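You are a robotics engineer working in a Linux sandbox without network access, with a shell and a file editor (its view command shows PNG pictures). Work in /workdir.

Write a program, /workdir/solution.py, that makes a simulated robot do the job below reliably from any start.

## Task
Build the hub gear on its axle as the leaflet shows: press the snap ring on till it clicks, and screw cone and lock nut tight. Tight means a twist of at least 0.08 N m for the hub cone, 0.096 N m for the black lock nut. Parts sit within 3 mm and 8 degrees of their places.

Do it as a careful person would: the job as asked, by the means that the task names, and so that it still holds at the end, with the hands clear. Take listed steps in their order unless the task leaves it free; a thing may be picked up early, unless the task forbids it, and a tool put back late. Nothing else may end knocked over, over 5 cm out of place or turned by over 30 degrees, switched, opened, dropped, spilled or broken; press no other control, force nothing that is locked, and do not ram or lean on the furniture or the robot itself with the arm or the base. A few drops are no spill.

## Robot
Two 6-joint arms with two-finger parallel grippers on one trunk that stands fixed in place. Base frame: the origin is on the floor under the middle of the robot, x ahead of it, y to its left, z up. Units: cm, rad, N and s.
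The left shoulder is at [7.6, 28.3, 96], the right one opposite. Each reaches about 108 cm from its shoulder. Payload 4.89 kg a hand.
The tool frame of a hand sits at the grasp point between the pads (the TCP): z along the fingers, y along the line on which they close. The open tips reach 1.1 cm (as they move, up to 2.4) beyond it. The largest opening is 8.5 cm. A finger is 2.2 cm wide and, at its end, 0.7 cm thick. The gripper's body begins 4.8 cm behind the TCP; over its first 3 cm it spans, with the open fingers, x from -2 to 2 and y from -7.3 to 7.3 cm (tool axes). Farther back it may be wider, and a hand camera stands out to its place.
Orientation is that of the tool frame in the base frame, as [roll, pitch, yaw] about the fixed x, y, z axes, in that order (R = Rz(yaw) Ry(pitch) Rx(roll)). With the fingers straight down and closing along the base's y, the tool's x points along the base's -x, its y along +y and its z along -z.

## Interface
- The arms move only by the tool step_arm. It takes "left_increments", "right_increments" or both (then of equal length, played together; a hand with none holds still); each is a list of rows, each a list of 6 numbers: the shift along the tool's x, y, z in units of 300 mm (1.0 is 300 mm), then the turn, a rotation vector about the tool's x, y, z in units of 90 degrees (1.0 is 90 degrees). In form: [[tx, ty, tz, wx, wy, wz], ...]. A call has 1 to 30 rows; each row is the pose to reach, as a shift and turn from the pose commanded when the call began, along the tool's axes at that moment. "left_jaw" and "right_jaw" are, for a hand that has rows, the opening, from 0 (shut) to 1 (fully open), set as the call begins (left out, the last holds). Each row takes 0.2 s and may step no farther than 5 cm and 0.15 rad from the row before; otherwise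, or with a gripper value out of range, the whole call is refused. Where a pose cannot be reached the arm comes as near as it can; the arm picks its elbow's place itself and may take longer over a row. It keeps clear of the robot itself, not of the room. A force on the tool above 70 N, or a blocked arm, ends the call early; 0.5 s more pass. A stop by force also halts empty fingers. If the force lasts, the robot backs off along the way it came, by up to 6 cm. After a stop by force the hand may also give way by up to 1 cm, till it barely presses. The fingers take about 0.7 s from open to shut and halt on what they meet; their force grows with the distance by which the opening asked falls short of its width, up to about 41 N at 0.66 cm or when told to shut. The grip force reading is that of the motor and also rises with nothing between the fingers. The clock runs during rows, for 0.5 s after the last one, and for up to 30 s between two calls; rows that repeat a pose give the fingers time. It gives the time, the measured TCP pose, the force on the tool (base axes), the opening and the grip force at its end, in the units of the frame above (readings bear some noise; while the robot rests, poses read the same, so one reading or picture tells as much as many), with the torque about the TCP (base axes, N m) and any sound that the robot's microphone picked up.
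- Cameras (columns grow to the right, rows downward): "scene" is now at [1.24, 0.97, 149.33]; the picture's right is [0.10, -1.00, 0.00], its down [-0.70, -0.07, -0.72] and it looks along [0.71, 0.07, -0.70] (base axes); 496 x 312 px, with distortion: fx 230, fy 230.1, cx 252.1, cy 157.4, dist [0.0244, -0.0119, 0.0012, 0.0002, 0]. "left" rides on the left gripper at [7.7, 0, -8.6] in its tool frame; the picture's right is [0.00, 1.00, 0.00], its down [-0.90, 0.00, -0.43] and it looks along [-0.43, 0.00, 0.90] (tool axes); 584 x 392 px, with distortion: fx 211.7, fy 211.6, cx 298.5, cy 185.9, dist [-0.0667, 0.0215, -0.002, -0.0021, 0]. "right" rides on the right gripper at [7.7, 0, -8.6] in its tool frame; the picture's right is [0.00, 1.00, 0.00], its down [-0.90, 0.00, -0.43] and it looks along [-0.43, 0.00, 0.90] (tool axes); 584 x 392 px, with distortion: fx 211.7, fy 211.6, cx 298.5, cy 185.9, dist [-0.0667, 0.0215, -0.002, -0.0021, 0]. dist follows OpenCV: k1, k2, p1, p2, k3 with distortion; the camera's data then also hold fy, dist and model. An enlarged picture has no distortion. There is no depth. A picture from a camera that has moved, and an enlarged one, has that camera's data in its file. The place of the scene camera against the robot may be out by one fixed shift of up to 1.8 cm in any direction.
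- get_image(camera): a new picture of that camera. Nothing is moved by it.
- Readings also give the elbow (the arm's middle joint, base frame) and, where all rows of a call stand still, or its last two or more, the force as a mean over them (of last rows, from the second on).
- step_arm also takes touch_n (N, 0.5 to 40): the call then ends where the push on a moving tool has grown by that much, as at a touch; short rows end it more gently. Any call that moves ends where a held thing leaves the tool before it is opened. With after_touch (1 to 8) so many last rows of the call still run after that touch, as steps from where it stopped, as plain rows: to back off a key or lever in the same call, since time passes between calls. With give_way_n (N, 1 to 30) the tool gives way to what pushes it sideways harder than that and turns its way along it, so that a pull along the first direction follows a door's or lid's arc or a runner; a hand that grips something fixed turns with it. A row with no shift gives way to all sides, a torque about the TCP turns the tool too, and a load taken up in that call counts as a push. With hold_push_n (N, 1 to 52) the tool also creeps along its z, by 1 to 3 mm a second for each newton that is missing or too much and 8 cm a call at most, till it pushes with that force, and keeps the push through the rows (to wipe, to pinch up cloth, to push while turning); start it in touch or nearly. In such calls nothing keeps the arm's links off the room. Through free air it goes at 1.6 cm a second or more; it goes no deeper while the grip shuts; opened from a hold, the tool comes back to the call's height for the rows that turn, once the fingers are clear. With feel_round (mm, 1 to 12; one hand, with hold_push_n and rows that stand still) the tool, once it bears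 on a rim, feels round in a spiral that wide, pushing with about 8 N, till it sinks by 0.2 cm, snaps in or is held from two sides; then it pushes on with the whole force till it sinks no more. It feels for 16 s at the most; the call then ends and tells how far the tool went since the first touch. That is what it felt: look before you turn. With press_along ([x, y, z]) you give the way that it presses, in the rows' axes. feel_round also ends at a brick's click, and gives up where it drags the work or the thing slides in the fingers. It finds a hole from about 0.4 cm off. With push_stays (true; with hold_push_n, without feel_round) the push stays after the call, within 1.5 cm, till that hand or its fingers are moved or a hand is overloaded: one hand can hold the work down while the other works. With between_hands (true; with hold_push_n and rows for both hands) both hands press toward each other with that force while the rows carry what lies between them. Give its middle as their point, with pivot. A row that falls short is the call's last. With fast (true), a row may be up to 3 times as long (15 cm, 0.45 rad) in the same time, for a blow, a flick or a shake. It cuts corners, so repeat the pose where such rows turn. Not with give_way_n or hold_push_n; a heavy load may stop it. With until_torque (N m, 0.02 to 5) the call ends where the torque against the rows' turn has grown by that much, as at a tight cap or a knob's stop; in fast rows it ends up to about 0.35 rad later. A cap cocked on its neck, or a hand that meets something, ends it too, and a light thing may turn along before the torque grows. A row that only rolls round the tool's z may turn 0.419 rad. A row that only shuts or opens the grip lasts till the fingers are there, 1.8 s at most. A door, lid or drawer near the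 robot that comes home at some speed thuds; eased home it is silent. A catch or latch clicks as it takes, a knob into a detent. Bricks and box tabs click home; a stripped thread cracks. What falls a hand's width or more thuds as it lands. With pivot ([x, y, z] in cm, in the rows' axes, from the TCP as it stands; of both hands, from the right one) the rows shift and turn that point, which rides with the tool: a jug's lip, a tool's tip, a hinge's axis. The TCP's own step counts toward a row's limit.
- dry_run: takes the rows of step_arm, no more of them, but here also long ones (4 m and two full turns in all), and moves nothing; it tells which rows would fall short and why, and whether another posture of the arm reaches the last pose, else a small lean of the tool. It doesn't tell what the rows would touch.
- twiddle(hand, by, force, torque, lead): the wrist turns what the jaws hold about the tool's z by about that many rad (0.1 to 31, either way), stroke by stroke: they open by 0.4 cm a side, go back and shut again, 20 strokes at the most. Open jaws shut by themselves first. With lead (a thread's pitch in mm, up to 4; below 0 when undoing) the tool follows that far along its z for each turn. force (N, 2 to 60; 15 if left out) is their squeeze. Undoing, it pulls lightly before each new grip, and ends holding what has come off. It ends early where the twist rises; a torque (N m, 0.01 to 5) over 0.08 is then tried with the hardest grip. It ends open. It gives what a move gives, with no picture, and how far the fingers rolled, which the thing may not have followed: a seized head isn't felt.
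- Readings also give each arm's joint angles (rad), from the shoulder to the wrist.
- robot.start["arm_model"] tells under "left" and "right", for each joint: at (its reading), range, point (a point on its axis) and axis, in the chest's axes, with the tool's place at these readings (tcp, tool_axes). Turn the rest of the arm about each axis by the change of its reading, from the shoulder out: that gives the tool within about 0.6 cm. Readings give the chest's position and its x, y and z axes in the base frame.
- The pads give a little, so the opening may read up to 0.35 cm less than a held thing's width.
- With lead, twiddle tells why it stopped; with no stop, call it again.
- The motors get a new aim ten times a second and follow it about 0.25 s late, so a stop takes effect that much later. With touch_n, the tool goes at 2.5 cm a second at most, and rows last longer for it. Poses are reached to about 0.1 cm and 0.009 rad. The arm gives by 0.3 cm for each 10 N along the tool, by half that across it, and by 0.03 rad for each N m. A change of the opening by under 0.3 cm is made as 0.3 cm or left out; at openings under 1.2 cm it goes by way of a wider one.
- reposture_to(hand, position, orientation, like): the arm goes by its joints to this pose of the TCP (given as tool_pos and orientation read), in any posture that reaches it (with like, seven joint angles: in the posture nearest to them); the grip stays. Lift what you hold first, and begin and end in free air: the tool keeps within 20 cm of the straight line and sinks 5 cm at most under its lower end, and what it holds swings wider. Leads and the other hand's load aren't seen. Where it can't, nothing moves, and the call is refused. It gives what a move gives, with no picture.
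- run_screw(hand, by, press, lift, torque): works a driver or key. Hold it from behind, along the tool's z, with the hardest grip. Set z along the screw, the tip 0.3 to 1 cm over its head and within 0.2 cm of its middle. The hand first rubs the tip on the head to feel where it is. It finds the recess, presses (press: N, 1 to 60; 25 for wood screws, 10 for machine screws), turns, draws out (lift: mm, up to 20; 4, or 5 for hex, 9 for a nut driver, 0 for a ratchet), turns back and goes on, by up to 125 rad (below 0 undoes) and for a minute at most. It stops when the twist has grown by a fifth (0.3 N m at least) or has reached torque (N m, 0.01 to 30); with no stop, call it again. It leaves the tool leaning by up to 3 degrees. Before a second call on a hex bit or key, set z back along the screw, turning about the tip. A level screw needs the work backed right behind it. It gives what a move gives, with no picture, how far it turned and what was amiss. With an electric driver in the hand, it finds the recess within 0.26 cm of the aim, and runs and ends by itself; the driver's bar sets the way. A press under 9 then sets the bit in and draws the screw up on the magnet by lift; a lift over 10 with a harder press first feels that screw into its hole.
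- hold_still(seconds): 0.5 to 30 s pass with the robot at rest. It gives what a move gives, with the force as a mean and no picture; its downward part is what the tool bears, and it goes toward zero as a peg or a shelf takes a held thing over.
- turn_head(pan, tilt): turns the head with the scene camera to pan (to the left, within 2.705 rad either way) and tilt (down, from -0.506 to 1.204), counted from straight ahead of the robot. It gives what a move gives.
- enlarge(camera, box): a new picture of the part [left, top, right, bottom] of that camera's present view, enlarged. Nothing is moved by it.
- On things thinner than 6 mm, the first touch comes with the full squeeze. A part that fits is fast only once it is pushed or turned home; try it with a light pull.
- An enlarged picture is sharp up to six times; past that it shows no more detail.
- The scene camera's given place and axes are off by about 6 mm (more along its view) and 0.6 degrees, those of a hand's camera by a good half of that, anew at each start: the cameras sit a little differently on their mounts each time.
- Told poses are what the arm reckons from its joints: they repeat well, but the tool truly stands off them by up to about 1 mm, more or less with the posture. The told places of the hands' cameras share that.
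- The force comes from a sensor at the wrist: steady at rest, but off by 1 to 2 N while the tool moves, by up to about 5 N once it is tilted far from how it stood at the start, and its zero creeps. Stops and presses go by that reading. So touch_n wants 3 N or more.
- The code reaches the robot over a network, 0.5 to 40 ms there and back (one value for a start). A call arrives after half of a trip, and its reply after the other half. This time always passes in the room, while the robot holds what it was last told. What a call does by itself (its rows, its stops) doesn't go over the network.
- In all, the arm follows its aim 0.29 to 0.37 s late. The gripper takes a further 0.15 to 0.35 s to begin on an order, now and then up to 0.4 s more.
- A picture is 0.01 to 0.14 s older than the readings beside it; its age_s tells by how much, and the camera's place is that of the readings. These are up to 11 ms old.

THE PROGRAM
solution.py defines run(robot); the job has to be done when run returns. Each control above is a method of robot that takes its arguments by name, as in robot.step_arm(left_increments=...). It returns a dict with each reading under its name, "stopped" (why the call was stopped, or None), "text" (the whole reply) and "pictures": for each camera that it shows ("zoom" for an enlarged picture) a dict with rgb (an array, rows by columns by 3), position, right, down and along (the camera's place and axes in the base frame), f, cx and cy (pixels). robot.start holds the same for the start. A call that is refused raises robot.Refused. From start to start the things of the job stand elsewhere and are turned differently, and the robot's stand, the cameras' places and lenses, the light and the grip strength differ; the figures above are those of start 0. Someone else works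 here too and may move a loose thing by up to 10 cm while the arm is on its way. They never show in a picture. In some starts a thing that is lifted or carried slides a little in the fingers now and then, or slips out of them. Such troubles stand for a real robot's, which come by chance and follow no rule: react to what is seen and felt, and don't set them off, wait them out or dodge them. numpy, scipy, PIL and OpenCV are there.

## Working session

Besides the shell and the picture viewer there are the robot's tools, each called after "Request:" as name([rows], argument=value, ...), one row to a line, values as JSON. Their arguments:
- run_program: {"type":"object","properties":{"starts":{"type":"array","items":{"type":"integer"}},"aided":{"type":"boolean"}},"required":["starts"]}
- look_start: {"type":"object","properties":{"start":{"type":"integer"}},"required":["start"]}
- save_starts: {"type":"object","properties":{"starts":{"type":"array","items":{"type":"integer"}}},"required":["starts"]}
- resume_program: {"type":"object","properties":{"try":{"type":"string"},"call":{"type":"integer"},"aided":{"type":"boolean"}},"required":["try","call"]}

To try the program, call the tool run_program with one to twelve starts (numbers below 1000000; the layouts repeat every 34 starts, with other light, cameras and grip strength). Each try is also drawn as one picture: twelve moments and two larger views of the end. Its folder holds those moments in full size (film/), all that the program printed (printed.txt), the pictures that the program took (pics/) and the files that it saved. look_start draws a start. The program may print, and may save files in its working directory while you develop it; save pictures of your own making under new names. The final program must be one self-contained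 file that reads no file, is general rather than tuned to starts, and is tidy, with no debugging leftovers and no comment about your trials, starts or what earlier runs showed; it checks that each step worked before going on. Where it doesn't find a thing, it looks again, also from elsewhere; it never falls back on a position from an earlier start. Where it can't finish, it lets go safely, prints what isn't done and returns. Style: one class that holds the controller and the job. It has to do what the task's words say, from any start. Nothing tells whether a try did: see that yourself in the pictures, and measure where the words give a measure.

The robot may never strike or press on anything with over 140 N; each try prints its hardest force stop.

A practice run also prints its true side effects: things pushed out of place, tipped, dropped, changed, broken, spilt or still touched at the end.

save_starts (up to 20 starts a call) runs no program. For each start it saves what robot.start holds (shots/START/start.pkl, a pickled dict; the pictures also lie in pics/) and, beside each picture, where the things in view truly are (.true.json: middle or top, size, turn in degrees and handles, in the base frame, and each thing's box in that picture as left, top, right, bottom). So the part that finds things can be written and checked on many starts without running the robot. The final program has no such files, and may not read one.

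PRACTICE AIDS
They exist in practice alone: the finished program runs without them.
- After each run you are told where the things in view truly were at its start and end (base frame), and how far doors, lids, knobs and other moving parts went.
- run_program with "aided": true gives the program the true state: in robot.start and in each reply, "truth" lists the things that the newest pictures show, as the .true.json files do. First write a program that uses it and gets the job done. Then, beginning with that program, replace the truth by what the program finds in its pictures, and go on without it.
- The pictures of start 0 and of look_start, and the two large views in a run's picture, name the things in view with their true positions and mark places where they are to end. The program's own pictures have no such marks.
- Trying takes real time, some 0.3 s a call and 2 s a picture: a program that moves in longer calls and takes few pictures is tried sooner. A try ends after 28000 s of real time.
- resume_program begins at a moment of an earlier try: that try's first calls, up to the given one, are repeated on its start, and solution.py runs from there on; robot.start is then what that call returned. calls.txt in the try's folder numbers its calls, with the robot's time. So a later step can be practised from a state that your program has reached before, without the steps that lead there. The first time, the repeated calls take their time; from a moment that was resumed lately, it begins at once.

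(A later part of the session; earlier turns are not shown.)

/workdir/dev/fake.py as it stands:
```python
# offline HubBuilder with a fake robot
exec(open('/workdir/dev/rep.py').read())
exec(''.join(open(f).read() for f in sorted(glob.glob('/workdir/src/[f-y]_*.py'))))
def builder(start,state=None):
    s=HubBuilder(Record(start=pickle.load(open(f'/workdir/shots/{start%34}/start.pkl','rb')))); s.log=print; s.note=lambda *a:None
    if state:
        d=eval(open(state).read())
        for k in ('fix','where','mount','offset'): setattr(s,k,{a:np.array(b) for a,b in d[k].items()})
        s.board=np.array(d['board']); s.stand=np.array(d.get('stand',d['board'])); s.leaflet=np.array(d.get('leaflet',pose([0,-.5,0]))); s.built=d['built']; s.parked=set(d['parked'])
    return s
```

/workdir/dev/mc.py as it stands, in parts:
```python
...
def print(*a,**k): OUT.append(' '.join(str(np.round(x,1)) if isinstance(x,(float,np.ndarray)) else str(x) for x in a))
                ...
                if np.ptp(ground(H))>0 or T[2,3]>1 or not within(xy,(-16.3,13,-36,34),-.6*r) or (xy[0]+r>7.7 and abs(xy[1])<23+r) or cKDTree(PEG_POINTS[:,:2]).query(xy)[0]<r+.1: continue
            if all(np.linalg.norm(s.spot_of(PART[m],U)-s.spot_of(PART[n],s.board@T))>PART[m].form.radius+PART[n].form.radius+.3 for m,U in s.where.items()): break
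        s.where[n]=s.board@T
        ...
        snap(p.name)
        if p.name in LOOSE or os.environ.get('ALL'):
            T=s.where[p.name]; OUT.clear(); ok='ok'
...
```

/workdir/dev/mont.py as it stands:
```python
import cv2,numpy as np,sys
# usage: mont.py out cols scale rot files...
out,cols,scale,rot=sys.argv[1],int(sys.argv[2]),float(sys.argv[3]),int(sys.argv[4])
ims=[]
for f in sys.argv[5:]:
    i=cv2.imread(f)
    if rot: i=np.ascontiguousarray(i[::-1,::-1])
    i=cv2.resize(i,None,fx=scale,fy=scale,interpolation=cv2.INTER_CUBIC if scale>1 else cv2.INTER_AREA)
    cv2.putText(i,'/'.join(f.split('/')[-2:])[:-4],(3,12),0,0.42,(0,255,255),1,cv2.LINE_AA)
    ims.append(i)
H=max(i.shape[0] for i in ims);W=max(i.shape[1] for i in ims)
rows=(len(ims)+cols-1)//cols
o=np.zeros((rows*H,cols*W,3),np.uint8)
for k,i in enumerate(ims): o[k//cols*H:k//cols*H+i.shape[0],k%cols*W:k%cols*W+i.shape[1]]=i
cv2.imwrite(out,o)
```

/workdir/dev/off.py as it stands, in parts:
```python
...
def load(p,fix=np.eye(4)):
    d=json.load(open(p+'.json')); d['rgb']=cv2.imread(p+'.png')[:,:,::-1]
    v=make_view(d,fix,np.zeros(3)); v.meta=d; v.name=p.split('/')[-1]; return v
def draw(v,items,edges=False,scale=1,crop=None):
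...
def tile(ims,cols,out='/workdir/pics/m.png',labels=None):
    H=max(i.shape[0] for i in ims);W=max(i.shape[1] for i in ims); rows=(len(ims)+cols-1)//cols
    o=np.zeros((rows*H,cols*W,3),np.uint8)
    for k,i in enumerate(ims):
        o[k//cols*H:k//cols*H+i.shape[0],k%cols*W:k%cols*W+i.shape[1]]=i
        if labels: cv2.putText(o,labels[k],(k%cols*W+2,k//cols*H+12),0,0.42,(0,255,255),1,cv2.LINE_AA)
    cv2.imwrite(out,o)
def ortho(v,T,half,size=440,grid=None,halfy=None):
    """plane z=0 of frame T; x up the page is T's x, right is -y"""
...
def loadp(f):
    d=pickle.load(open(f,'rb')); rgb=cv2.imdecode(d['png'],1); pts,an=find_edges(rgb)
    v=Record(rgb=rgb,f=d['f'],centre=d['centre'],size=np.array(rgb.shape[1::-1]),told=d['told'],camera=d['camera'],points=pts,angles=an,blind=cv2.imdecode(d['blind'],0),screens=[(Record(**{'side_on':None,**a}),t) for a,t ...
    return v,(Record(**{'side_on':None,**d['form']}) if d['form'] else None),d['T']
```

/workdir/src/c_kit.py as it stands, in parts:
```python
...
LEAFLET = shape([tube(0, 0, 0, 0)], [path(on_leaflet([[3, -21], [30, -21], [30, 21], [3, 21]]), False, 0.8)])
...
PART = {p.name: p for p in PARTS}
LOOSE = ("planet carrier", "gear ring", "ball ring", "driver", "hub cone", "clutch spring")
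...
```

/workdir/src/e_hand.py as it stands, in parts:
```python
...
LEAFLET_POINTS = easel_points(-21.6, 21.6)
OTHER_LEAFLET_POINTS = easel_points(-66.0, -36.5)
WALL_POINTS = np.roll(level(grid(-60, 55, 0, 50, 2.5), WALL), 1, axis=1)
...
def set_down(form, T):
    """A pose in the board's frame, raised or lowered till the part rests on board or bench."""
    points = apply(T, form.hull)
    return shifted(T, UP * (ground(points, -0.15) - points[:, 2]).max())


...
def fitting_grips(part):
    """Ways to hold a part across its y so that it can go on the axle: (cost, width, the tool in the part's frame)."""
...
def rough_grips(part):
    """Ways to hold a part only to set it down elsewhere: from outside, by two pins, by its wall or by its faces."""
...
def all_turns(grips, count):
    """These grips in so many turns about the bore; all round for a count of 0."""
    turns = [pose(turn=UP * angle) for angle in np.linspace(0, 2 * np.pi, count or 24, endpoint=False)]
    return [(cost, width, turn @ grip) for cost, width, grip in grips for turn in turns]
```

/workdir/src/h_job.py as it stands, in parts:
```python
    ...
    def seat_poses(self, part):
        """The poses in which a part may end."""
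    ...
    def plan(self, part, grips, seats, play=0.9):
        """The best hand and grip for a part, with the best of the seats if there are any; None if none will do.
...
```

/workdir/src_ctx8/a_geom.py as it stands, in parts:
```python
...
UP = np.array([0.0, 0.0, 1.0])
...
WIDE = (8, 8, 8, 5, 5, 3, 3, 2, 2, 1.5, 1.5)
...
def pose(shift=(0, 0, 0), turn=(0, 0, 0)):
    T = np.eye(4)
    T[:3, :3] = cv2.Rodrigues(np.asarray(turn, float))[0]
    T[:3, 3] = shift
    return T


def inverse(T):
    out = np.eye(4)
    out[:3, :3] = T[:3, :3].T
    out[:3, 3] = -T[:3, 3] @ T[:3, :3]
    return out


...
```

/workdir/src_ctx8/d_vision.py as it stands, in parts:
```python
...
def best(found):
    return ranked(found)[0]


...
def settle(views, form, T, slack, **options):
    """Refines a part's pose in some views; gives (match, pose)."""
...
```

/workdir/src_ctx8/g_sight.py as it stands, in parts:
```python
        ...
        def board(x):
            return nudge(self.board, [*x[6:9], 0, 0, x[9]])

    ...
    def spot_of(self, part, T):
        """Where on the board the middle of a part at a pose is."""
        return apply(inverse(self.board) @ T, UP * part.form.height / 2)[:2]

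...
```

```bash
cd /workdir && ls runs/026_start115/film runs/026_start115/pics | head -30; cat > dev/t.py <<'EOF'
exec(open('/workdir/dev/fake.py').read())
s=builder(13,'/workdir/runs/026_start115/state_416.txt')
v,f,T=loadp('/workdir/runs/026_start115/191_find_hub_cone.pkl')
p=PART['hub cone']; s.where[p.name]=T
print(s.board, T[:3,3], s.leaflet[:3,3])
g=all_turns(fitting_grips(p),p.flats)
print('fit',s.plan(p,g,s.seat_poses(p)))
print('rough',s.plan(p,rough_grips(p),[]))
O=OTHER_LEAFLET_POINTS.copy()
for dy in (-1,-2,-3,-5,-30):
    OTHER_LEAFLET_POINTS=O+[0,dy,0]
    print(dy,'fit',bool(s.plan(p,g,s.seat_poses(p))),'rough',bool(s.plan(p,rough_grips(p),[])))
OTHER_LEAFLET_POINTS=O
W=WALL_POINTS.copy(); WALL_POINTS=W+[30,0,0]
print('nowall','fit',bool(s.plan(p,g,s.seat_poses(p))),'rough',bool(s.plan(p,rough_grips(p),[])))
EOF
cd dev && python3 t.py
```

```text
runs/026_start115/film:
00_0s.png
01_32s.png
02_67s.png
03_113s.png
04_216s.png
05_309s.png
06_391s.png
07_541s.png
08_751s.png
09_983s.png
10_1097s.png
11_1255s.png

runs/026_start115/pics:
000_left.json
000_left.png
000_right.json
000_right.png
000_scene.json
000_scene.png
005_scene.json
005_scene.png
006_zoom.json
006_zoom.png
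009_zoom.json
009_zoom.png
012_zoom.json
012_zoom.png
014_zoom.json
[[ 0.995 -0.103  0.    82.038]
 [ 0.103  0.995  0.    17.763]
 [ 0.     0.     1.    75.204]
 [ 0.     0.     0.     1.   ]] [103.376 -14.278  73.993] [ 0.   -0.46  0.  ]
fit None
rough None
PLAN hub cone right lean 45 cost 6.4 gap 0.21
-1 fit False rough True
PLAN hub cone right lean 37 cost 4.6 gap 0.12 drop 0.0 spare 7.2
PLAN hub cone right lean 45 cost 4.7 gap 0.27
-2 fit True rough True
PLAN hub cone right lean 30 cost 3.4 gap 0.75 drop 0.0 spare 4.9
PLAN hub cone right lean 30 cost 2.9 gap 0.75
-3 fit True rough True
PLAN hub cone right lean 30 cost 3.4 gap 0.75 drop 0.0 spare 4.9
PLAN hub cone right lean 30 cost 2.9 gap 0.75
-5 fit True rough True
PLAN hub cone right lean 30 cost 3.4 gap 0.75 drop 0.0 spare 4.9
PLAN hub cone right lean 30 cost 2.8 gap 0.75
-30 fit True rough True
nowall fit False rough False
```

View /workdir/runs/026_start115/film.png

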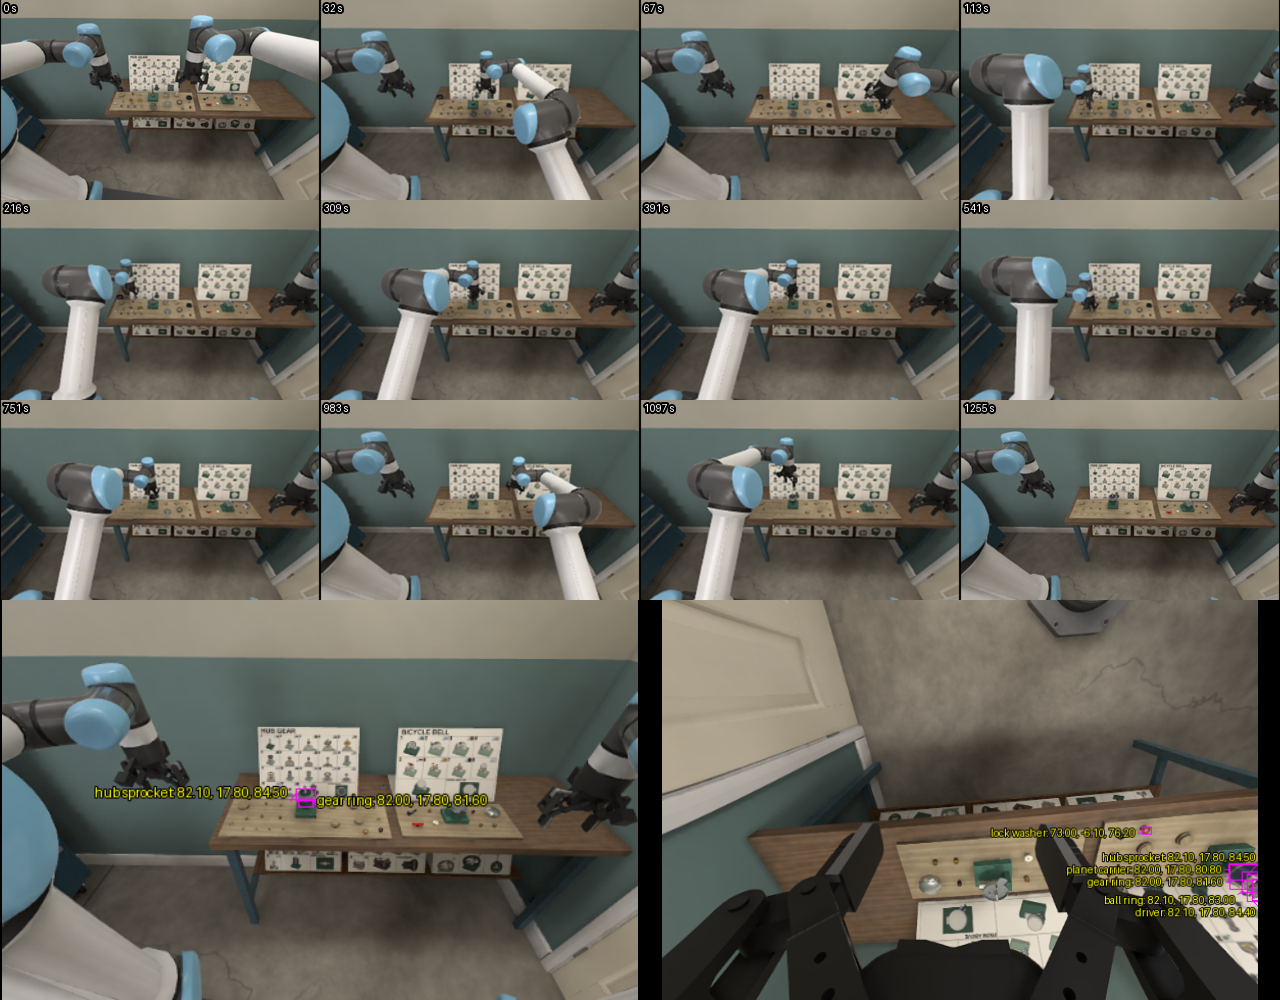

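```bash
cd /workdir && cat > dev/t.py <<'EOF'
exec(open('/workdir/dev/fake.py').read())
ims=[];labels=[]
for d in sorted(glob.glob('/workdir/runs/026_*')+glob.glob('/workdir/runs/025_*')):
    k=int(d.split('start')[1])
    st=sorted(glob.glob(d+'/state_*.txt'),key=lambda f:int(f.split('_')[-1][:-4]))[0]
    s=builder(k,st)
    v,f,T=loadp(glob.glob(d+'/001_board.pkl')[0])
    sc=load(sorted(glob.glob(d+'/pics/00[1-9]_scene.json'))[0][:-5])
    out=[]
    for views in ([v],[sc],[v,sc]):
        a=best(settle(views, LEAFLET, T @ pose([0, y, 0]), [2, 5, 0.5, 0, 0, 0.05], reaches=WIDE) for y in range(-12, 13))
        b=best(settle(views, LEAFLET, T @ pose([0, y, 0]), [2, 5, 0.5, 0, 0, 0.05], reaches=WIDE) for y in range(-72, -50))
        out+=['own %.2f %s other %.2f %s |'%(a[0],(inverse(T)@a[1])[:3,3].round(1),b[0],(inverse(T)@b[1])[:3,3].round(1))]
    print(k%34,*out)
    ims.append(draw(v,[(LEAFLET,a[1]),(LEAFLET,b[1])])); labels.append(str(k%34))
tile(ims[:9],3,labels=labels[:9])
EOF
cd dev && python3 t.py
```

```text
0 own 1.00 [ 1.5 -0.8 -0.6] other 1.00 [  0.4 -58.4   0.1] | own 1.00 [ 0.9 -0.7 -0.2] other 0.94 [  0.7 -58.3  -0.1] | own 1.00 [ 1.5 -0.8 -0.5] other 0.96 [  0.7 -58.5  -0.1] |
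1 own 0.46 [-1.7 -0.2 -0.2] other 0.64 [ -1.3 -58.4  -0.1] | own 0.97 [ 1.7 -0.5  0.8] other 0.44 [ -2.  -57.8  -0.1] | own 0.58 [-1.9 -0.1 -0.2] other 0.46 [ -1.5 -58.2  -0.1] |
2 own 1.00 [ 0.1 -0.5  1.1] other 0.48 [  0.5 -58.8   0.1] | own 0.99 [ 1.  -0.3  0.8] other 0.90 [  1.9 -58.7   0.7] | own 1.00 [-0.  -0.5  1.2] other 0.81 [  1.6 -58.6   0.6] |
4 own 0.50 [ 0.2  1.4 -0.9] other 0.56 [  0.2 -58.2   0. ] | own 0.76 [ 3.5 -0.4  0.4] other 1.00 [  2.  -58.3   0.5] | own 0.60 [-2.1  0.4  0.1] other 1.00 [  1.7 -58.3   0.6] |
6 own 1.00 [ 0.2 -0.2  1. ] other 0.65 [  0.6 -59.7   0.1] | own 1.00 [ 0.9 -0.3  0.8] other 0.99 [  1.3 -58.2   0.7] | own 1.00 [ 0.1 -0.2  1. ] other 1.00 [  0.7 -58.1   0.8] |
8 own 1.00 [ 1.4 -0.4 -0.2] other 1.00 [  0.7 -58.1   0.1] | own 1.00 [ 0.9 -0.4  0.1] other 0.75 [  1.  -58.1   0.1] | own 1.00 [ 1.3 -0.4 -0.1] other 0.81 [  0.8 -58.2   0.1] |
10 own 1.00 [1.6 0.4 0.5] other 1.00 [  1.5 -58.7   0.3] | own 1.00 [1.7 0.5 0.5] other 0.99 [  1.3 -58.4   0.4] | own 1.00 [1.6 0.4 0.6] other 1.00 [  0.6 -58.3   0.6] |
12 own 1.00 [ 0.3 -0.1  1.1] other 0.72 [  0.9 -58.4   0.1] | own 1.00 [ 0.9 -0.3  0.9] other 0.73 [  0.9 -58.2   0.2] | own 1.00 [ 0.2 -0.1  1.2] other 0.74 [  1.3 -58.2   0.5] |
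14 own 1.00 [ 2.   4.1 -0.6] other 1.00 [ -0.1 -57.5  -0. ] | own 0.98 [ 1.1  4.1 -0.1] other 0.98 [  0.7 -57.7  -0.3] | own 1.00 [ 2.   4.1 -0.6] other 0.98 [  0.9 -57.9  -0.4] |
16 own 1.00 [ 0.9 -0.3  0.3] other 1.00 [  1.1 -58.4   0.2] | own 1.00 [ 0.9 -0.2  0.4] other 0.98 [  1.2 -58.3   0.1] | own 1.00 [ 1.2 -0.3  0.2] other 0.99 [  1.  -58.3   0.2] |
18 own 1.00 [ 1.8 -0.5 -1. ] other 1.00 [  0.3 -58.    0. ] | own 0.99 [ 0.8 -0.3 -0.4] other 0.73 [  0.4 -57.9  -0. ] | own 1.00 [ 1.8 -0.5 -1. ] other 0.79 [  0.4 -58.   -0. ] |
19 own 1.00 [ 1.1 -0.1  0.6] other 0.63 [  0.6 -59.7   0.1] | own 1.00 [1.2 0.1 0.6] other 1.00 [  1.1 -58.4   0.6] | own 1.00 [ 1.1 -0.1  0.7] other 1.00 [  0.7 -58.3   0.7] |
2 own 1.00 [ 0.3 -0.1  1. ] other 0.69 [  0.3 -59.5   0.1] | own 1.00 [ 1.  -0.1  0.7] other 0.99 [  1.3 -58.2   0.4] | own 1.00 [ 0.2 -0.   1.1] other 0.99 [  1.1 -58.3   0.5] |
3 own 1.00 [-0.2 -0.1  1.6] other 0.46 [  0.4 -58.6   0.1] | own 0.98 [1.7 0.  0.8] other 0.98 [  2.1 -58.6   0.6] | own 1.00 [-0.3 -0.   1.6] other 1.00 [  1.3 -58.3   0.8] |
5 own 1.00 [ 1.6 -0.5 -0.2] other 0.97 [  1.7 -58.3   0.2] | own 0.99 [ 1.2 -0.4  0.1] other 0.98 [  1.7 -58.2   0.2] | own 1.00 [ 1.6 -0.5 -0.1] other 0.99 [  1.6 -58.3   0.3] |
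7 own 1.00 [ 1.9 -0.  -0. ] other 1.00 [  1.  -58.5   0.1] | own 1.00 [1.6 0.1 0.2] other 0.56 [  0.8 -58.1   0.3] | own 1.00 [ 1.9 -0.   0. ] other 0.67 [  0.5 -58.2   0.3] |
8 own 1.00 [ 1.1 -0.1 -0.2] other 1.00 [  0.3 -57.8   0. ] | own 1.00 [0.7 0.  0.1] other 0.68 [  0.9 -58.   -0. ] | own 1.00 [ 1.1 -0.  -0.1] other 0.77 [  1.  -58.1  -0.2] |
9 own 1.00 [ 0.1 -0.1  1.3] other 0.65 [  0.9 -58.5   0.1] | own 1.00 [ 1.  -0.1  0.9] other 1.00 [  1.4 -58.4   0.6] | own 1.00 [-0.  -0.   1.3] other 1.00 [  0.9 -58.3   0.7] |
11 own 1.00 [ 1.8  0.2 -0.2] other 1.00 [  1.1 -58.5   0.1] | own 1.00 [1.4 0.3 0. ] other 0.70 [  0.7 -58.1   0.2] | own 1.00 [ 1.7  0.2 -0.2] other 0.77 [  0.9 -58.4   0.2] |
13 own 1.00 [ 0.4 -0.5  0.9] other 1.00 [  1.7 -58.8   0.3] | own 1.00 [ 0.8 -0.5  0.7] other 0.99 [  1.2 -58.3   0.5] | own 1.00 [ 0.3 -0.4  0.9] other 1.00 [  0.8 -58.4   0.6] |
15 own 1.00 [ 0.4 -0.4  1. ] other 0.79 [  1.6 -58.9   0.2] | own 1.00 [ 0.9 -0.5  0.8] other 1.00 [  1.  -58.6   0.5] | own 1.00 [ 0.4 -0.4  1. ] other 1.00 [  0.5 -58.5   0.7] |
17 own 1.00 [ 0.4 -0.6  0.8] other 1.00 [  1.9 -59.1   0.3] | own 1.00 [ 0.6 -0.5  0.7] other 0.97 [  1.4 -58.6   0.6] | own 1.00 [ 0.3 -0.6  0.8] other 0.97 [  0.8 -58.4   0.7] |
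19 own 1.00 [ 1.7  0.2 -0.1] other 1.00 [  0.7 -58.    0.1] | own 1.00 [1.4 0.3 0.1] other 0.99 [  0.9 -58.   -0.1] | own 1.00 [ 1.6  0.2 -0. ] other 0.99 [  1.1 -58.1  -0.1] |
4 own 0.54 [-2.5  0.3 -0. ] other 0.65 [  0.1 -58.2   0. ] | own 0.74 [ 3.4 -0.4  0.4] other 1.00 [  1.8 -58.3   0.5] | own 0.59 [-2.6  0.4  0.2] other 1.00 [  1.5 -58.3   0.6] |
```

View /workdir/pics/m.png

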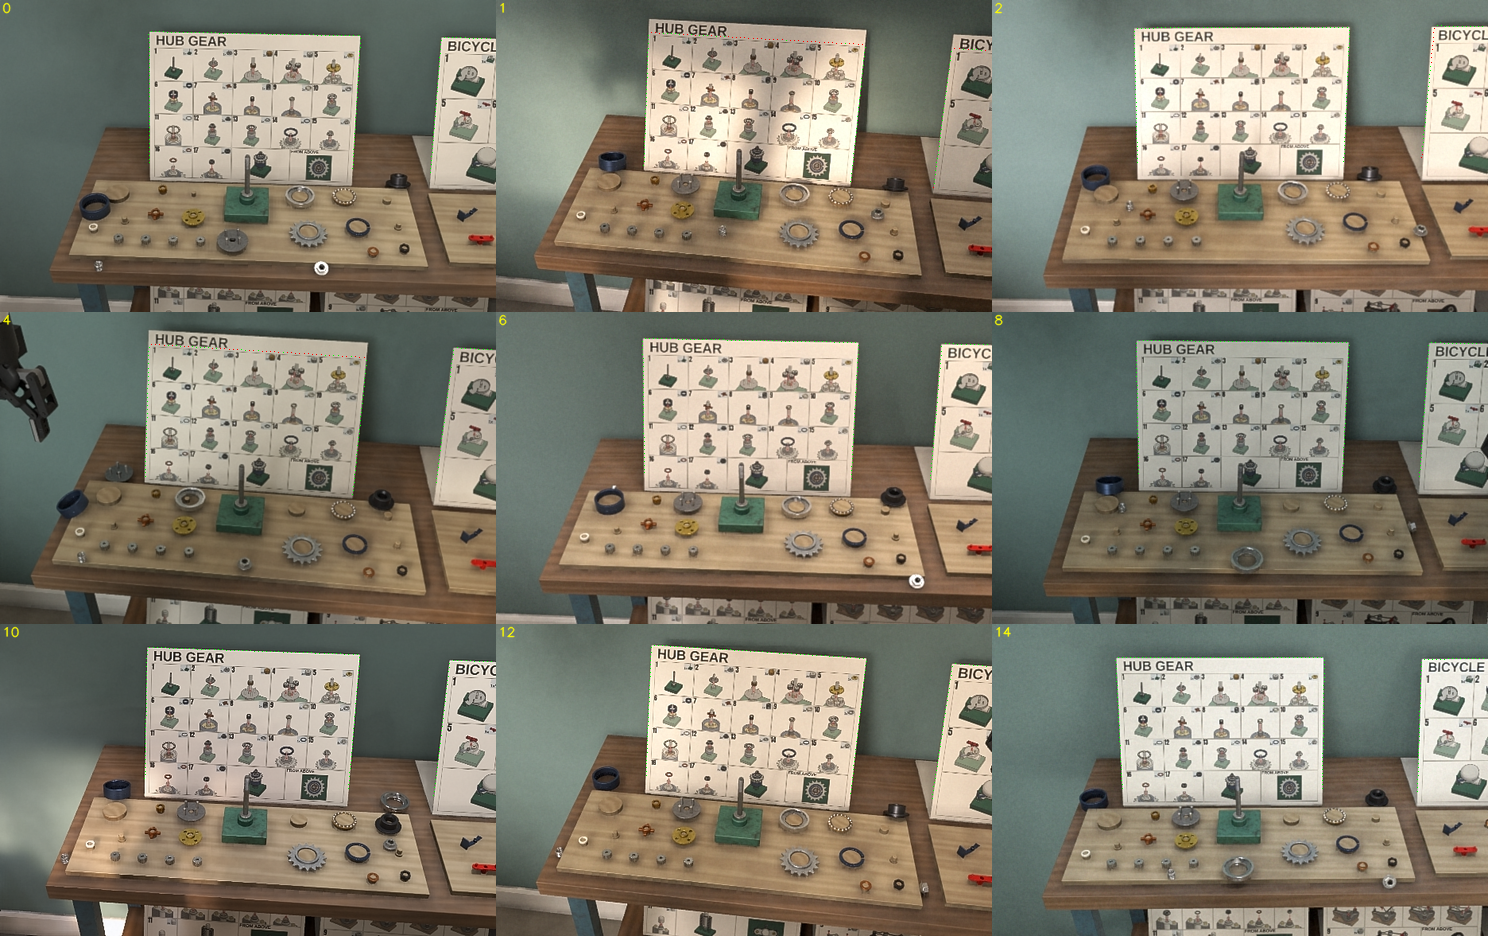

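```bash
cd /workdir && ls runs/026_start115/pics | grep png | awk -F_ '$1>=420 && $1<=450' | tr '\n' ' '; python3 dev/mont.py pics/m.png 3 0.7 0 $(ls runs/026_start115/pics/4{3[3-9],4[0-9]}_zoom.png 2>/dev/null)
```

```text
424_zoom.png 426_zoom.png 427_zoom.png 433_zoom.png 436_zoom.png 438_zoom.png 444_zoom.png 446_zoom.png 447_zoom.png 
```

View /workdir/pics/m.png

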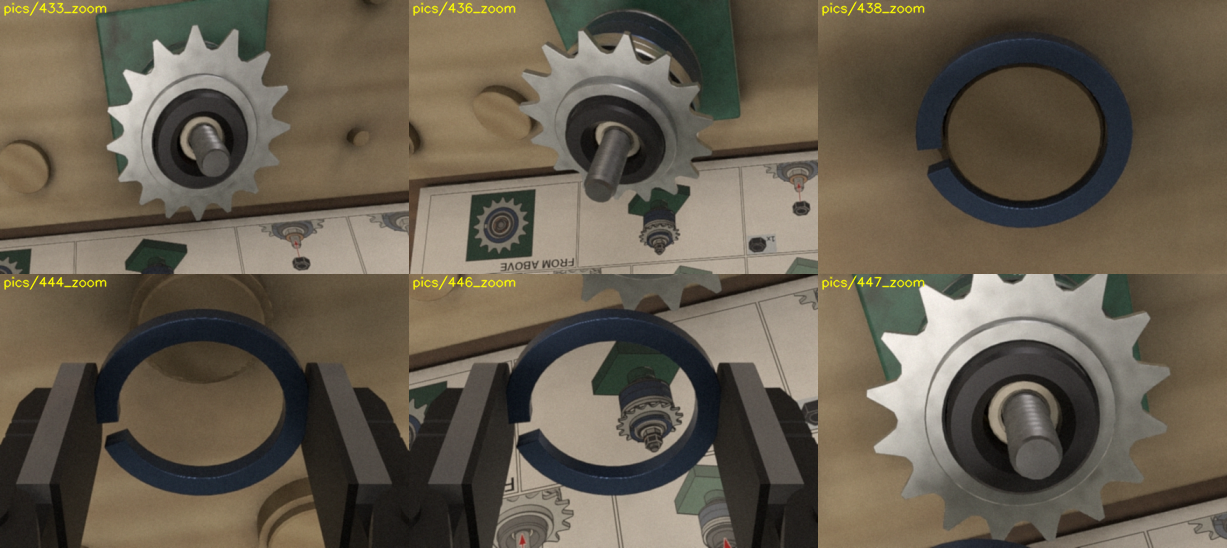

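```bash
cd /workdir && python3 dev/mont.py pics/m.png 3 0.75 0 $(ls runs/026_start115/pics/4{7[0-9],8[0-9],9[0-9]}_zoom.png 2>/dev/null | head -12)
```

```text
(no output)
```

View /workdir/pics/m.png

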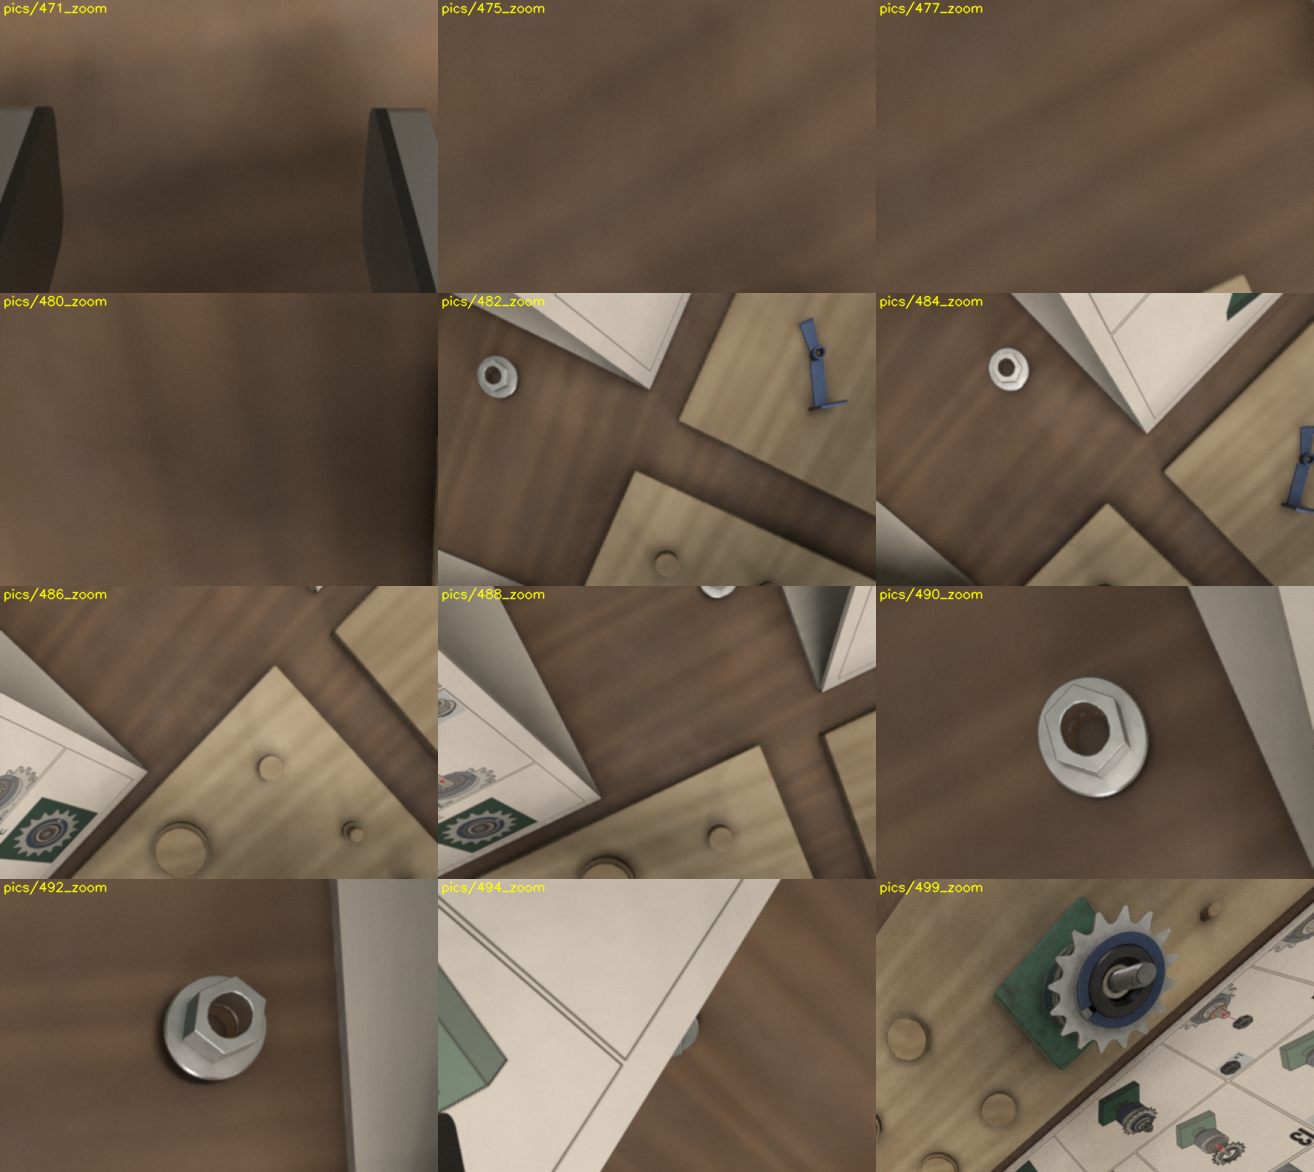

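```bash
cd /workdir && cat > dev/t.py <<'EOF'
exec(open('/workdir/dev/fake.py').read())
s=builder(13,'/workdir/runs/026_start115/state_416.txt')
ims=[]
for n,c,h in ((482,[11,-36],5),(484,[11,-36],5),(492,[18,-36],3),(488,[10,-22],4),(486,[10,-22],4),(490,[18,-36],3)):
    v=load('/workdir/runs/026_start115/pics/%d_zoom'%n,s.fix['right'])
    ims.append(ortho(v,s.board@pose([*c,-1.2]),h,440,1))
tile(ims,3)
EOF
cd dev && python3 t.py
```

```text
(no output)
```

View /workdir/pics/m.png

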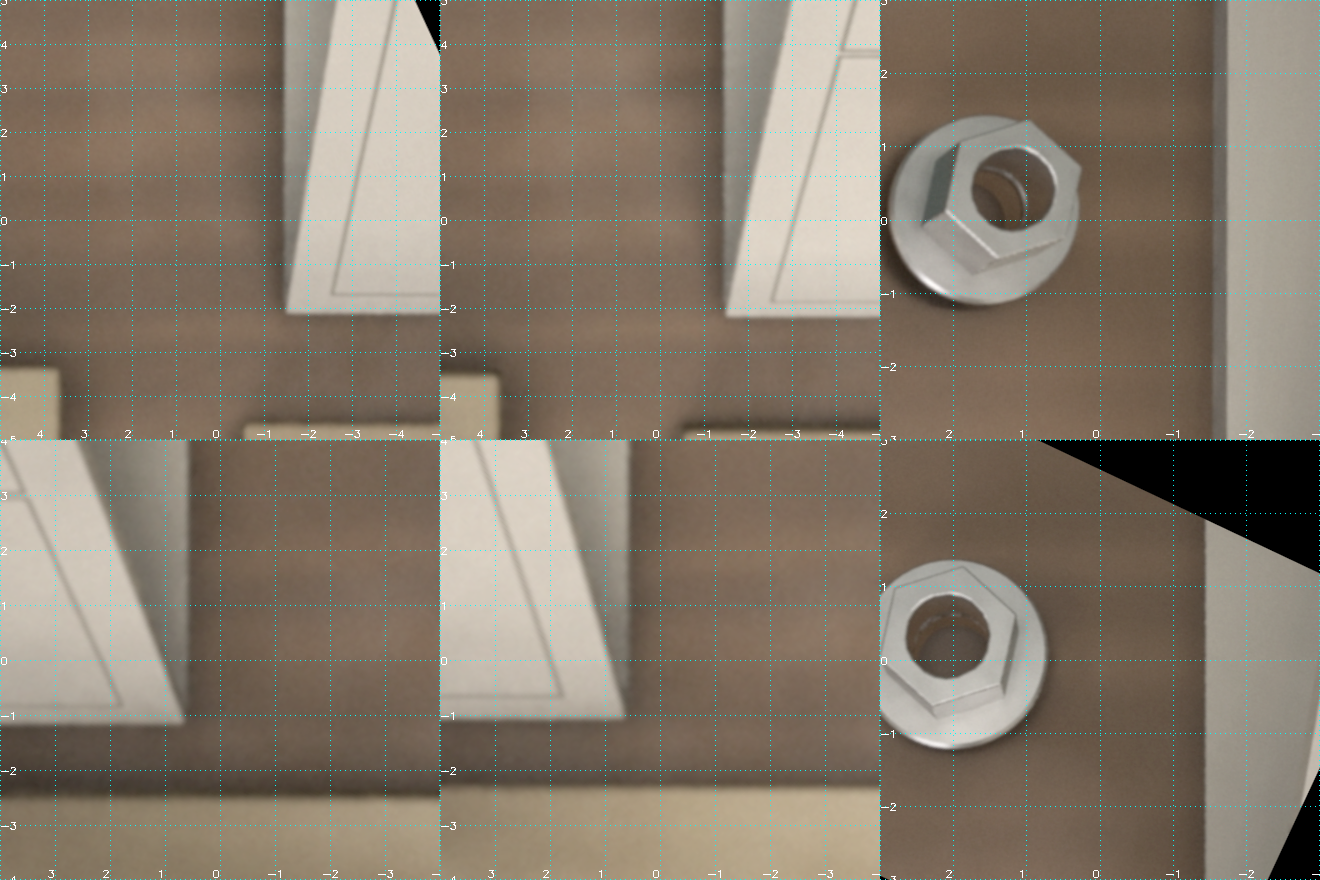

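```bash
cd /workdir && cp -r src src_ctx9 && sed -i 's/easel_points(-66.0, -36.5)/easel_points(-66.0, -37.3)/' src/e_hand.py
python3 - <<'EOF'
s=open('/workdir/dev/mc.py').read()
s=s.replace("""            if all(np.linalg.norm(s.spot_of(PART[m],U)""","""            if seed>=2000:
                side=np.sign(PART[n].home[1,3]); xy=np.array([rng.uniform(11,21), rng.uniform(21+r+.5,34-.6*r) if side>0 else rng.uniform(-37.5+r+.5,-21.6-r-.5)])
                if n!=LOOSE[seed%6]: T=inverse(B[k].board)@B[k].where[n]; T=T if T[0,3]<5 else PART[n].home
                else: T=set_down(PART[n].form,pose([*xy,0],UP*rng.uniform(0,6.3)))
                break
            if all(np.linalg.norm(s.spot_of(PART[m],U)""")
s=s.replace("if p.name in LOOSE or os.environ.get('ALL'):","if (p.name in LOOSE or os.environ.get('ALL')) and (seed<2000 or p.name==LOOSE[seed%6]):")
open('/workdir/dev/mc.py','w').write(s)
EOF
cd dev && (timeout 550 python3 mc.py 2000 2030 > /tmp/a.txt 2>&1 & timeout 550 python3 mc.py 2030 2060 > /tmp/b.txt 2>&1; wait); cat /tmp/a.txt /tmp/b.txt | cut -c1-190
```

```text
Traceback (most recent call last):
  File "/workdir/dev/mc.py", line 5, in <module>
    KS=[k for k in range(20) if k!=11]; B={k:builder(k,f'data/state{k}.txt') for k in KS}
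                                             ~~~~~~~^^^^^^^^^^^^^^^^^^^^^^^^
  File "<string>", line 7, in builder
FileNotFoundError: [Errno 2] No such file or directory: 'data/state0.txt'
Traceback (most recent call last):
  File "/workdir/dev/mc.py", line 5, in <module>
    KS=[k for k in range(20) if k!=11]; B={k:builder(k,f'data/state{k}.txt') for k in KS}
                                             ~~~~~~~^^^^^^^^^^^^^^^^^^^^^^^^
  File "<string>", line 7, in builder
FileNotFoundError: [Errno 2] No such file or directory: 'data/state0.txt'
```

```bash
cd /workdir && (timeout 550 python3 dev/mc.py 2000 2030 > /tmp/a.txt 2>&1 & timeout 550 python3 dev/mc.py 2030 2060 > /tmp/b.txt 2>&1; wait); cat /tmp/a.txt /tmp/b.txt | cut -c1-170
```

```text
2000 4 ok ball ring [ 11.6 -30. ] 0 [92. -7.] :: PLAN  right lean 10 cost 1.8 gap 0.41 drop 0.0 spare 1.9
2001 0 ok driver [ 16.2 -28.7] 0 [102. -26.] :: PLAN  right lean 16 cost 1.9 gap 0.84 drop 0.0 spare 3.3
2002 17 ok hub cone [ 15.9 -28. ] 0 [101. -24.] :: PLAN  right lean 10 cost 1.6 gap 0.78 drop 0.0 spare 4.0
2003 16 ok clutch spring [16.  31.3] 0 [89. 50.] :: PLAN  left lean 0 cost 0.3 gap 0.51 drop 0.0 spare 11.0
2004 14 ok planet carrier [14.2 27.1] 0 [102.  44.] :: PLAN  left lean 16 cost 2.7 gap 0.30 drop 1.5 spare 4.9
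2005 5 ok gear ring [11.7 30.8] 0 [87. 51.] :: PLAN  left lean 0 cost 0.5 gap 0.97 drop 0.1 spare 12.5
2006 2 FAIL ball ring [ 19.2 -26.2] 0 [106. -14.] :: PLAN  right lean 45 cost 5.0 gap 0.09 drop 0.0 spare 5.0 | : there is no free way for the right hand | ASIDE [-8.5  0
2007 7 ok driver [ 17.6 -27. ] 0 [ 95. -53.] :: PLAN  right lean 0 cost 0.4 gap 0.26 drop 0.0 spare 9.2
2008 13 ok hub cone [ 14.8 -31.3] 0 [100. -11.] :: PLAN  right lean 23 cost 6.7 gap 0.71 drop 0.0 spare 0.9
2009 18 ok clutch spring [19.3 27. ] 0 [100.  26.] :: PLAN  left lean 10 cost 1.2 gap 0.36 drop 0.0 spare 11.2
2010 15 ok planet carrier [11.1 25. ] 0 [93. 31.] :: PLAN  left lean 15 cost 2.6 gap 0.25 | ASIDE [-7.6  4.4  0. ] 0.0 165.0 | : the  could not be taken to the axle as it
2011 14 ok gear ring [17.2 25.9] 0 [106.  41.] :: PLAN  left lean 30 cost 3.4 gap 0.24 drop 0.0 spare 5.1
2012 17 ok ball ring [ 12.6 -33.8] 0 [ 94. -31.] :: PLAN  right lean 10 cost 1.2 gap 0.25 drop 0.0 spare 3.2
2013 9 ok driver [ 13.1 -33. ] 0 [104. -21.] :: PLAN  right lean 30 cost 3.0 gap 0.45 drop 0.0 spare 3.8
2014 7 ok hub cone [ 12.8 -25.7] 0 [ 92. -51.] :: PLAN  right lean 5 cost 0.8 gap 0.24 drop 0.0 spare 6.0
2015 16 ok clutch spring [21.  31.3] 0 [91. 51.] :: PLAN  left lean 5 cost 0.6 gap 0.42 drop 0.0 spare 16.3
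2016 4 ok planet carrier [12.6 25.9] 0 [82. 49.] :: PLAN  left lean 0 cost 1.4 gap 0.51 drop 1.8 spare 18.7
2017 8 ok gear ring [17.3 31.5] 0 [105.  14.] :: PLAN  left lean 30 cost 3.0 gap 0.79 drop 0.0 spare 3.2
2018 5 ok ball ring [ 11.5 -25.4] 0 [93. -4.] :: PLAN  right lean 30 cost 4.4 gap 0.03 drop 0.0 spare 4.7
2019 5 ok driver [ 13.5 -29.2] 0 [ 97. -10.] :: PLAN  right lean 16 cost 2.2 gap 0.36 drop 0.0 spare 2.6
2020 0 ok hub cone [ 19.4 -29.8] 0 [106. -25.] :: PLAN  right lean 23 cost 5.2 gap 0.74 drop 0.0 spare 6.8
2021 15 ok clutch spring [16.9 25. ] 0 [100.  32.] :: PLAN  left lean 37 cost 3.3 gap 0.31 drop 0.0 spare 7.0
2022 14 ok planet carrier [20.9 32. ] 0 [109.  47.] :: PLAN  left lean 37 cost 3.5 gap 0.31 drop 0.0 spare 2.9
2023 8 ok gear ring [11.3 30. ] 0 [97. 10.] :: PLAN  left lean 23 cost 2.5 gap 0.78 drop 0.0 spare 3.7
2024 4 ok ball ring [ 11.7 -28. ] 0 [90. -4.] :: PLAN  right lean 10 cost 1.4 gap 0.47 drop 0.0 spare 2.6
2025 8 ok driver [ 12.9 -30. ] 0 [ 92. -46.] :: PLAN  right lean 0 cost 0.3 gap 0.66 drop 0.0 spare 8.4
2026 17 FAIL hub cone [ 19.7 -34.6] 0 [104. -31.] :: PLAN  right lean 45 cost 6.6 gap 0.01 | : there is no free way for the right hand | PLAN  right lean 45 cost 8.3 gap 
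2027 13 ok clutch spring [16.3 29.4] 0 [95. 47.] :: PLAN  left lean 0 cost 0.3 gap 0.51 drop 0.0 spare 9.7
2028 10 ok planet carrier [19.5 27. ] 0 [101.  40.] :: PLAN  left lean 10 cost 2.2 gap 0.37 drop 1.8 spare 9.2
2029 5 ok gear ring [20.6 27.3] 0 [95. 47.] :: PLAN  left lean 5 cost 0.9 gap 0.71 drop 0.1 spare 16.0
2030 1 ok ball ring [ 15.7 -31.2] 0 [ 96. -39.] :: PLAN  right lean 0 cost 0.7 gap 0.40 drop 0.0 spare 2.1 | : there is no free way for the right hand | PLAN  right lean 
2031 12 ok driver [ 19.7 -25.8] 0 [ 89. -41.] :: PLAN  right lean 37 cost 3.3 gap 0.66 drop 0.0 spare 5.4
2032 7 ok hub cone [ 18.5 -25.7] 0 [ 98. -51.] :: PLAN  right lean 15 cost 4.3 gap 0.14 | ASIDE [-10.5 -16.2   0. ] 0.0 165.0 | : the  could not be taken to the axle as i
2033 18 ok clutch spring [20.7 25. ] 0 [102.  22.] :: PLAN  left lean 37 cost 3.3 gap 0.31 drop 0.0 spare 3.1
2034 8 ok planet carrier [11.  30.8] 0 [101.  13.] :: PLAN  left lean 30 cost 3.1 gap 0.34 drop 0.0 spare 4.6
2035 5 ok gear ring [20.5 29.8] 0 [100.  50.] :: PLAN  left lean 5 cost 0.7 gap 0.76 drop 0.1 spare 13.2
2036 3 ok ball ring [ 18.7 -30. ] 0 [107. -19.] :: PLAN  right lean 37 cost 9.0 gap 0.21 drop 0.0 spare 9.6
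2037 16 ok driver [ 12.7 -28.8] 0 [ 94. -10.] :: PLAN  right lean 10 cost 1.4 gap 0.94 drop 0.0 spare 2.4
2038 19 ok hub cone [ 11.1 -23.9] 0 [ 93. -15.] :: PLAN  right lean 10 cost 2.9 gap 0.02 drop 0.0 spare 3.8
2039 17 ok clutch spring [18.8 33.1] 0 [99. 39.] :: PLAN  left lean 5 cost 0.6 gap 0.42 drop 0.0 spare 6.1
2040 12 ok planet carrier [14. 27.] 0 [96.  7.] :: PLAN  left lean 10 cost 2.2 gap 0.37 drop 1.8 spare 3.9
2041 9 FAIL gear ring [17.1 26.8] 0 [106.  38.] :: PLAN  left lean 37 cost 3.9 gap 0.28 drop 0.0 spare 6.0 | : there is no free way for the left hand | ASIDE [-8.5  4.4  
2042 14 ok ball ring [ 12.1 -26.6] 0 [105. -11.] :: PLAN  right lean 37 cost 3.9 gap 0.41 drop 0.0 spare 2.3
2043 7 ok driver [ 15.9 -28.8] 0 [ 93. -54.] :: PLAN  right lean 0 cost 0.3 gap 1.08 drop 0.0 spare 9.4
2044 8 ok hub cone [ 14.5 -27. ] 0 [ 95. -47.] :: PLAN  right lean 5 cost 0.7 gap 0.30 drop 0.0 spare 5.5
2045 0 ok clutch spring [12.5 28.2] 0 [98. 31.] :: PLAN  left lean 5 cost 0.6 gap 0.42 drop 0.0 spare 3.5
2046 4 ok planet carrier [15.4 26.2] 0 [81. 51.] :: PLAN  left lean 0 cost 1.4 gap 0.25 drop 1.8 spare 20.5
2047 6 ok gear ring [16.6 26.9] 0 [105.  46.] :: PLAN  left lean 23 cost 2.4 gap 0.78 drop 0.0 spare 5.4
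2048 18 ok ball ring [ 19.  -30.9] 0 [ 97. -32.] :: PLAN  right lean 0 cost 0.4 gap 0.27 drop 0.0 spare 5.3
2049 1 ok driver [ 17.6 -29. ] 0 [ 95. -39.] :: PLAN  right lean 0 cost 0.3 gap 1.08 drop 0.0 spare 4.6
2050 6 FAIL hub cone [ 18.3 -35.2] 0 [113. -20.] :: : the  lies out of reach | : the  lies out of reach | : the  lies out of reach | : the  lies out of reach | : the  lie
2051 9 ok clutch spring [16.5 32.5] 0 [103.  44.] :: PLAN  left lean 16 cost 1.9 gap 0.32 drop 0.0 spare 3.4
2052 4 ok planet carrier [18.3 27.4] 0 [89. 52.] :: PLAN  left lean 0 cost 1.4 gap 0.48 drop 1.8 spare 17.6
2053 0 ok gear ring [20.7 27.4] 0 [107.  31.] :: PLAN  left lean 30 cost 2.9 gap 0.79 drop 0.0 spare 2.9
2054 13 ok ball ring [ 16.5 -28.5] 0 [102.  -9.] :: PLAN  right lean 23 cost 5.6 gap 0.14 drop 0.0 spare 4.1
2055 2 ok driver [ 17.9 -27.1] 0 [108. -15.] :: PLAN  right lean 45 cost 4.2 gap 0.67 drop 0.0 spare 6.9
2056 9 ok hub cone [ 15.5 -32.2] 0 [106. -22.] :: PLAN  right lean 30 cost 6.9 gap 0.23 drop 0.0 spare 3.3
2057 13 ok clutch spring [14.6 31.1] 0 [93. 49.] :: PLAN  left lean 0 cost 0.3 gap 0.51 drop 0.0 spare 10.3
2058 10 ok planet carrier [14.7 28.5] 0 [97. 39.] :: PLAN  left lean 0 cost 1.3 gap 0.52 drop 1.8 spare 5.4
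2059 7 FAIL gear ring [16.6 31.8] 0 [108.   4.] :: : the  lies out of reach | : the  lies out of reach | : the  lies out of reach | : the  lies out of reach | : the  lies
```

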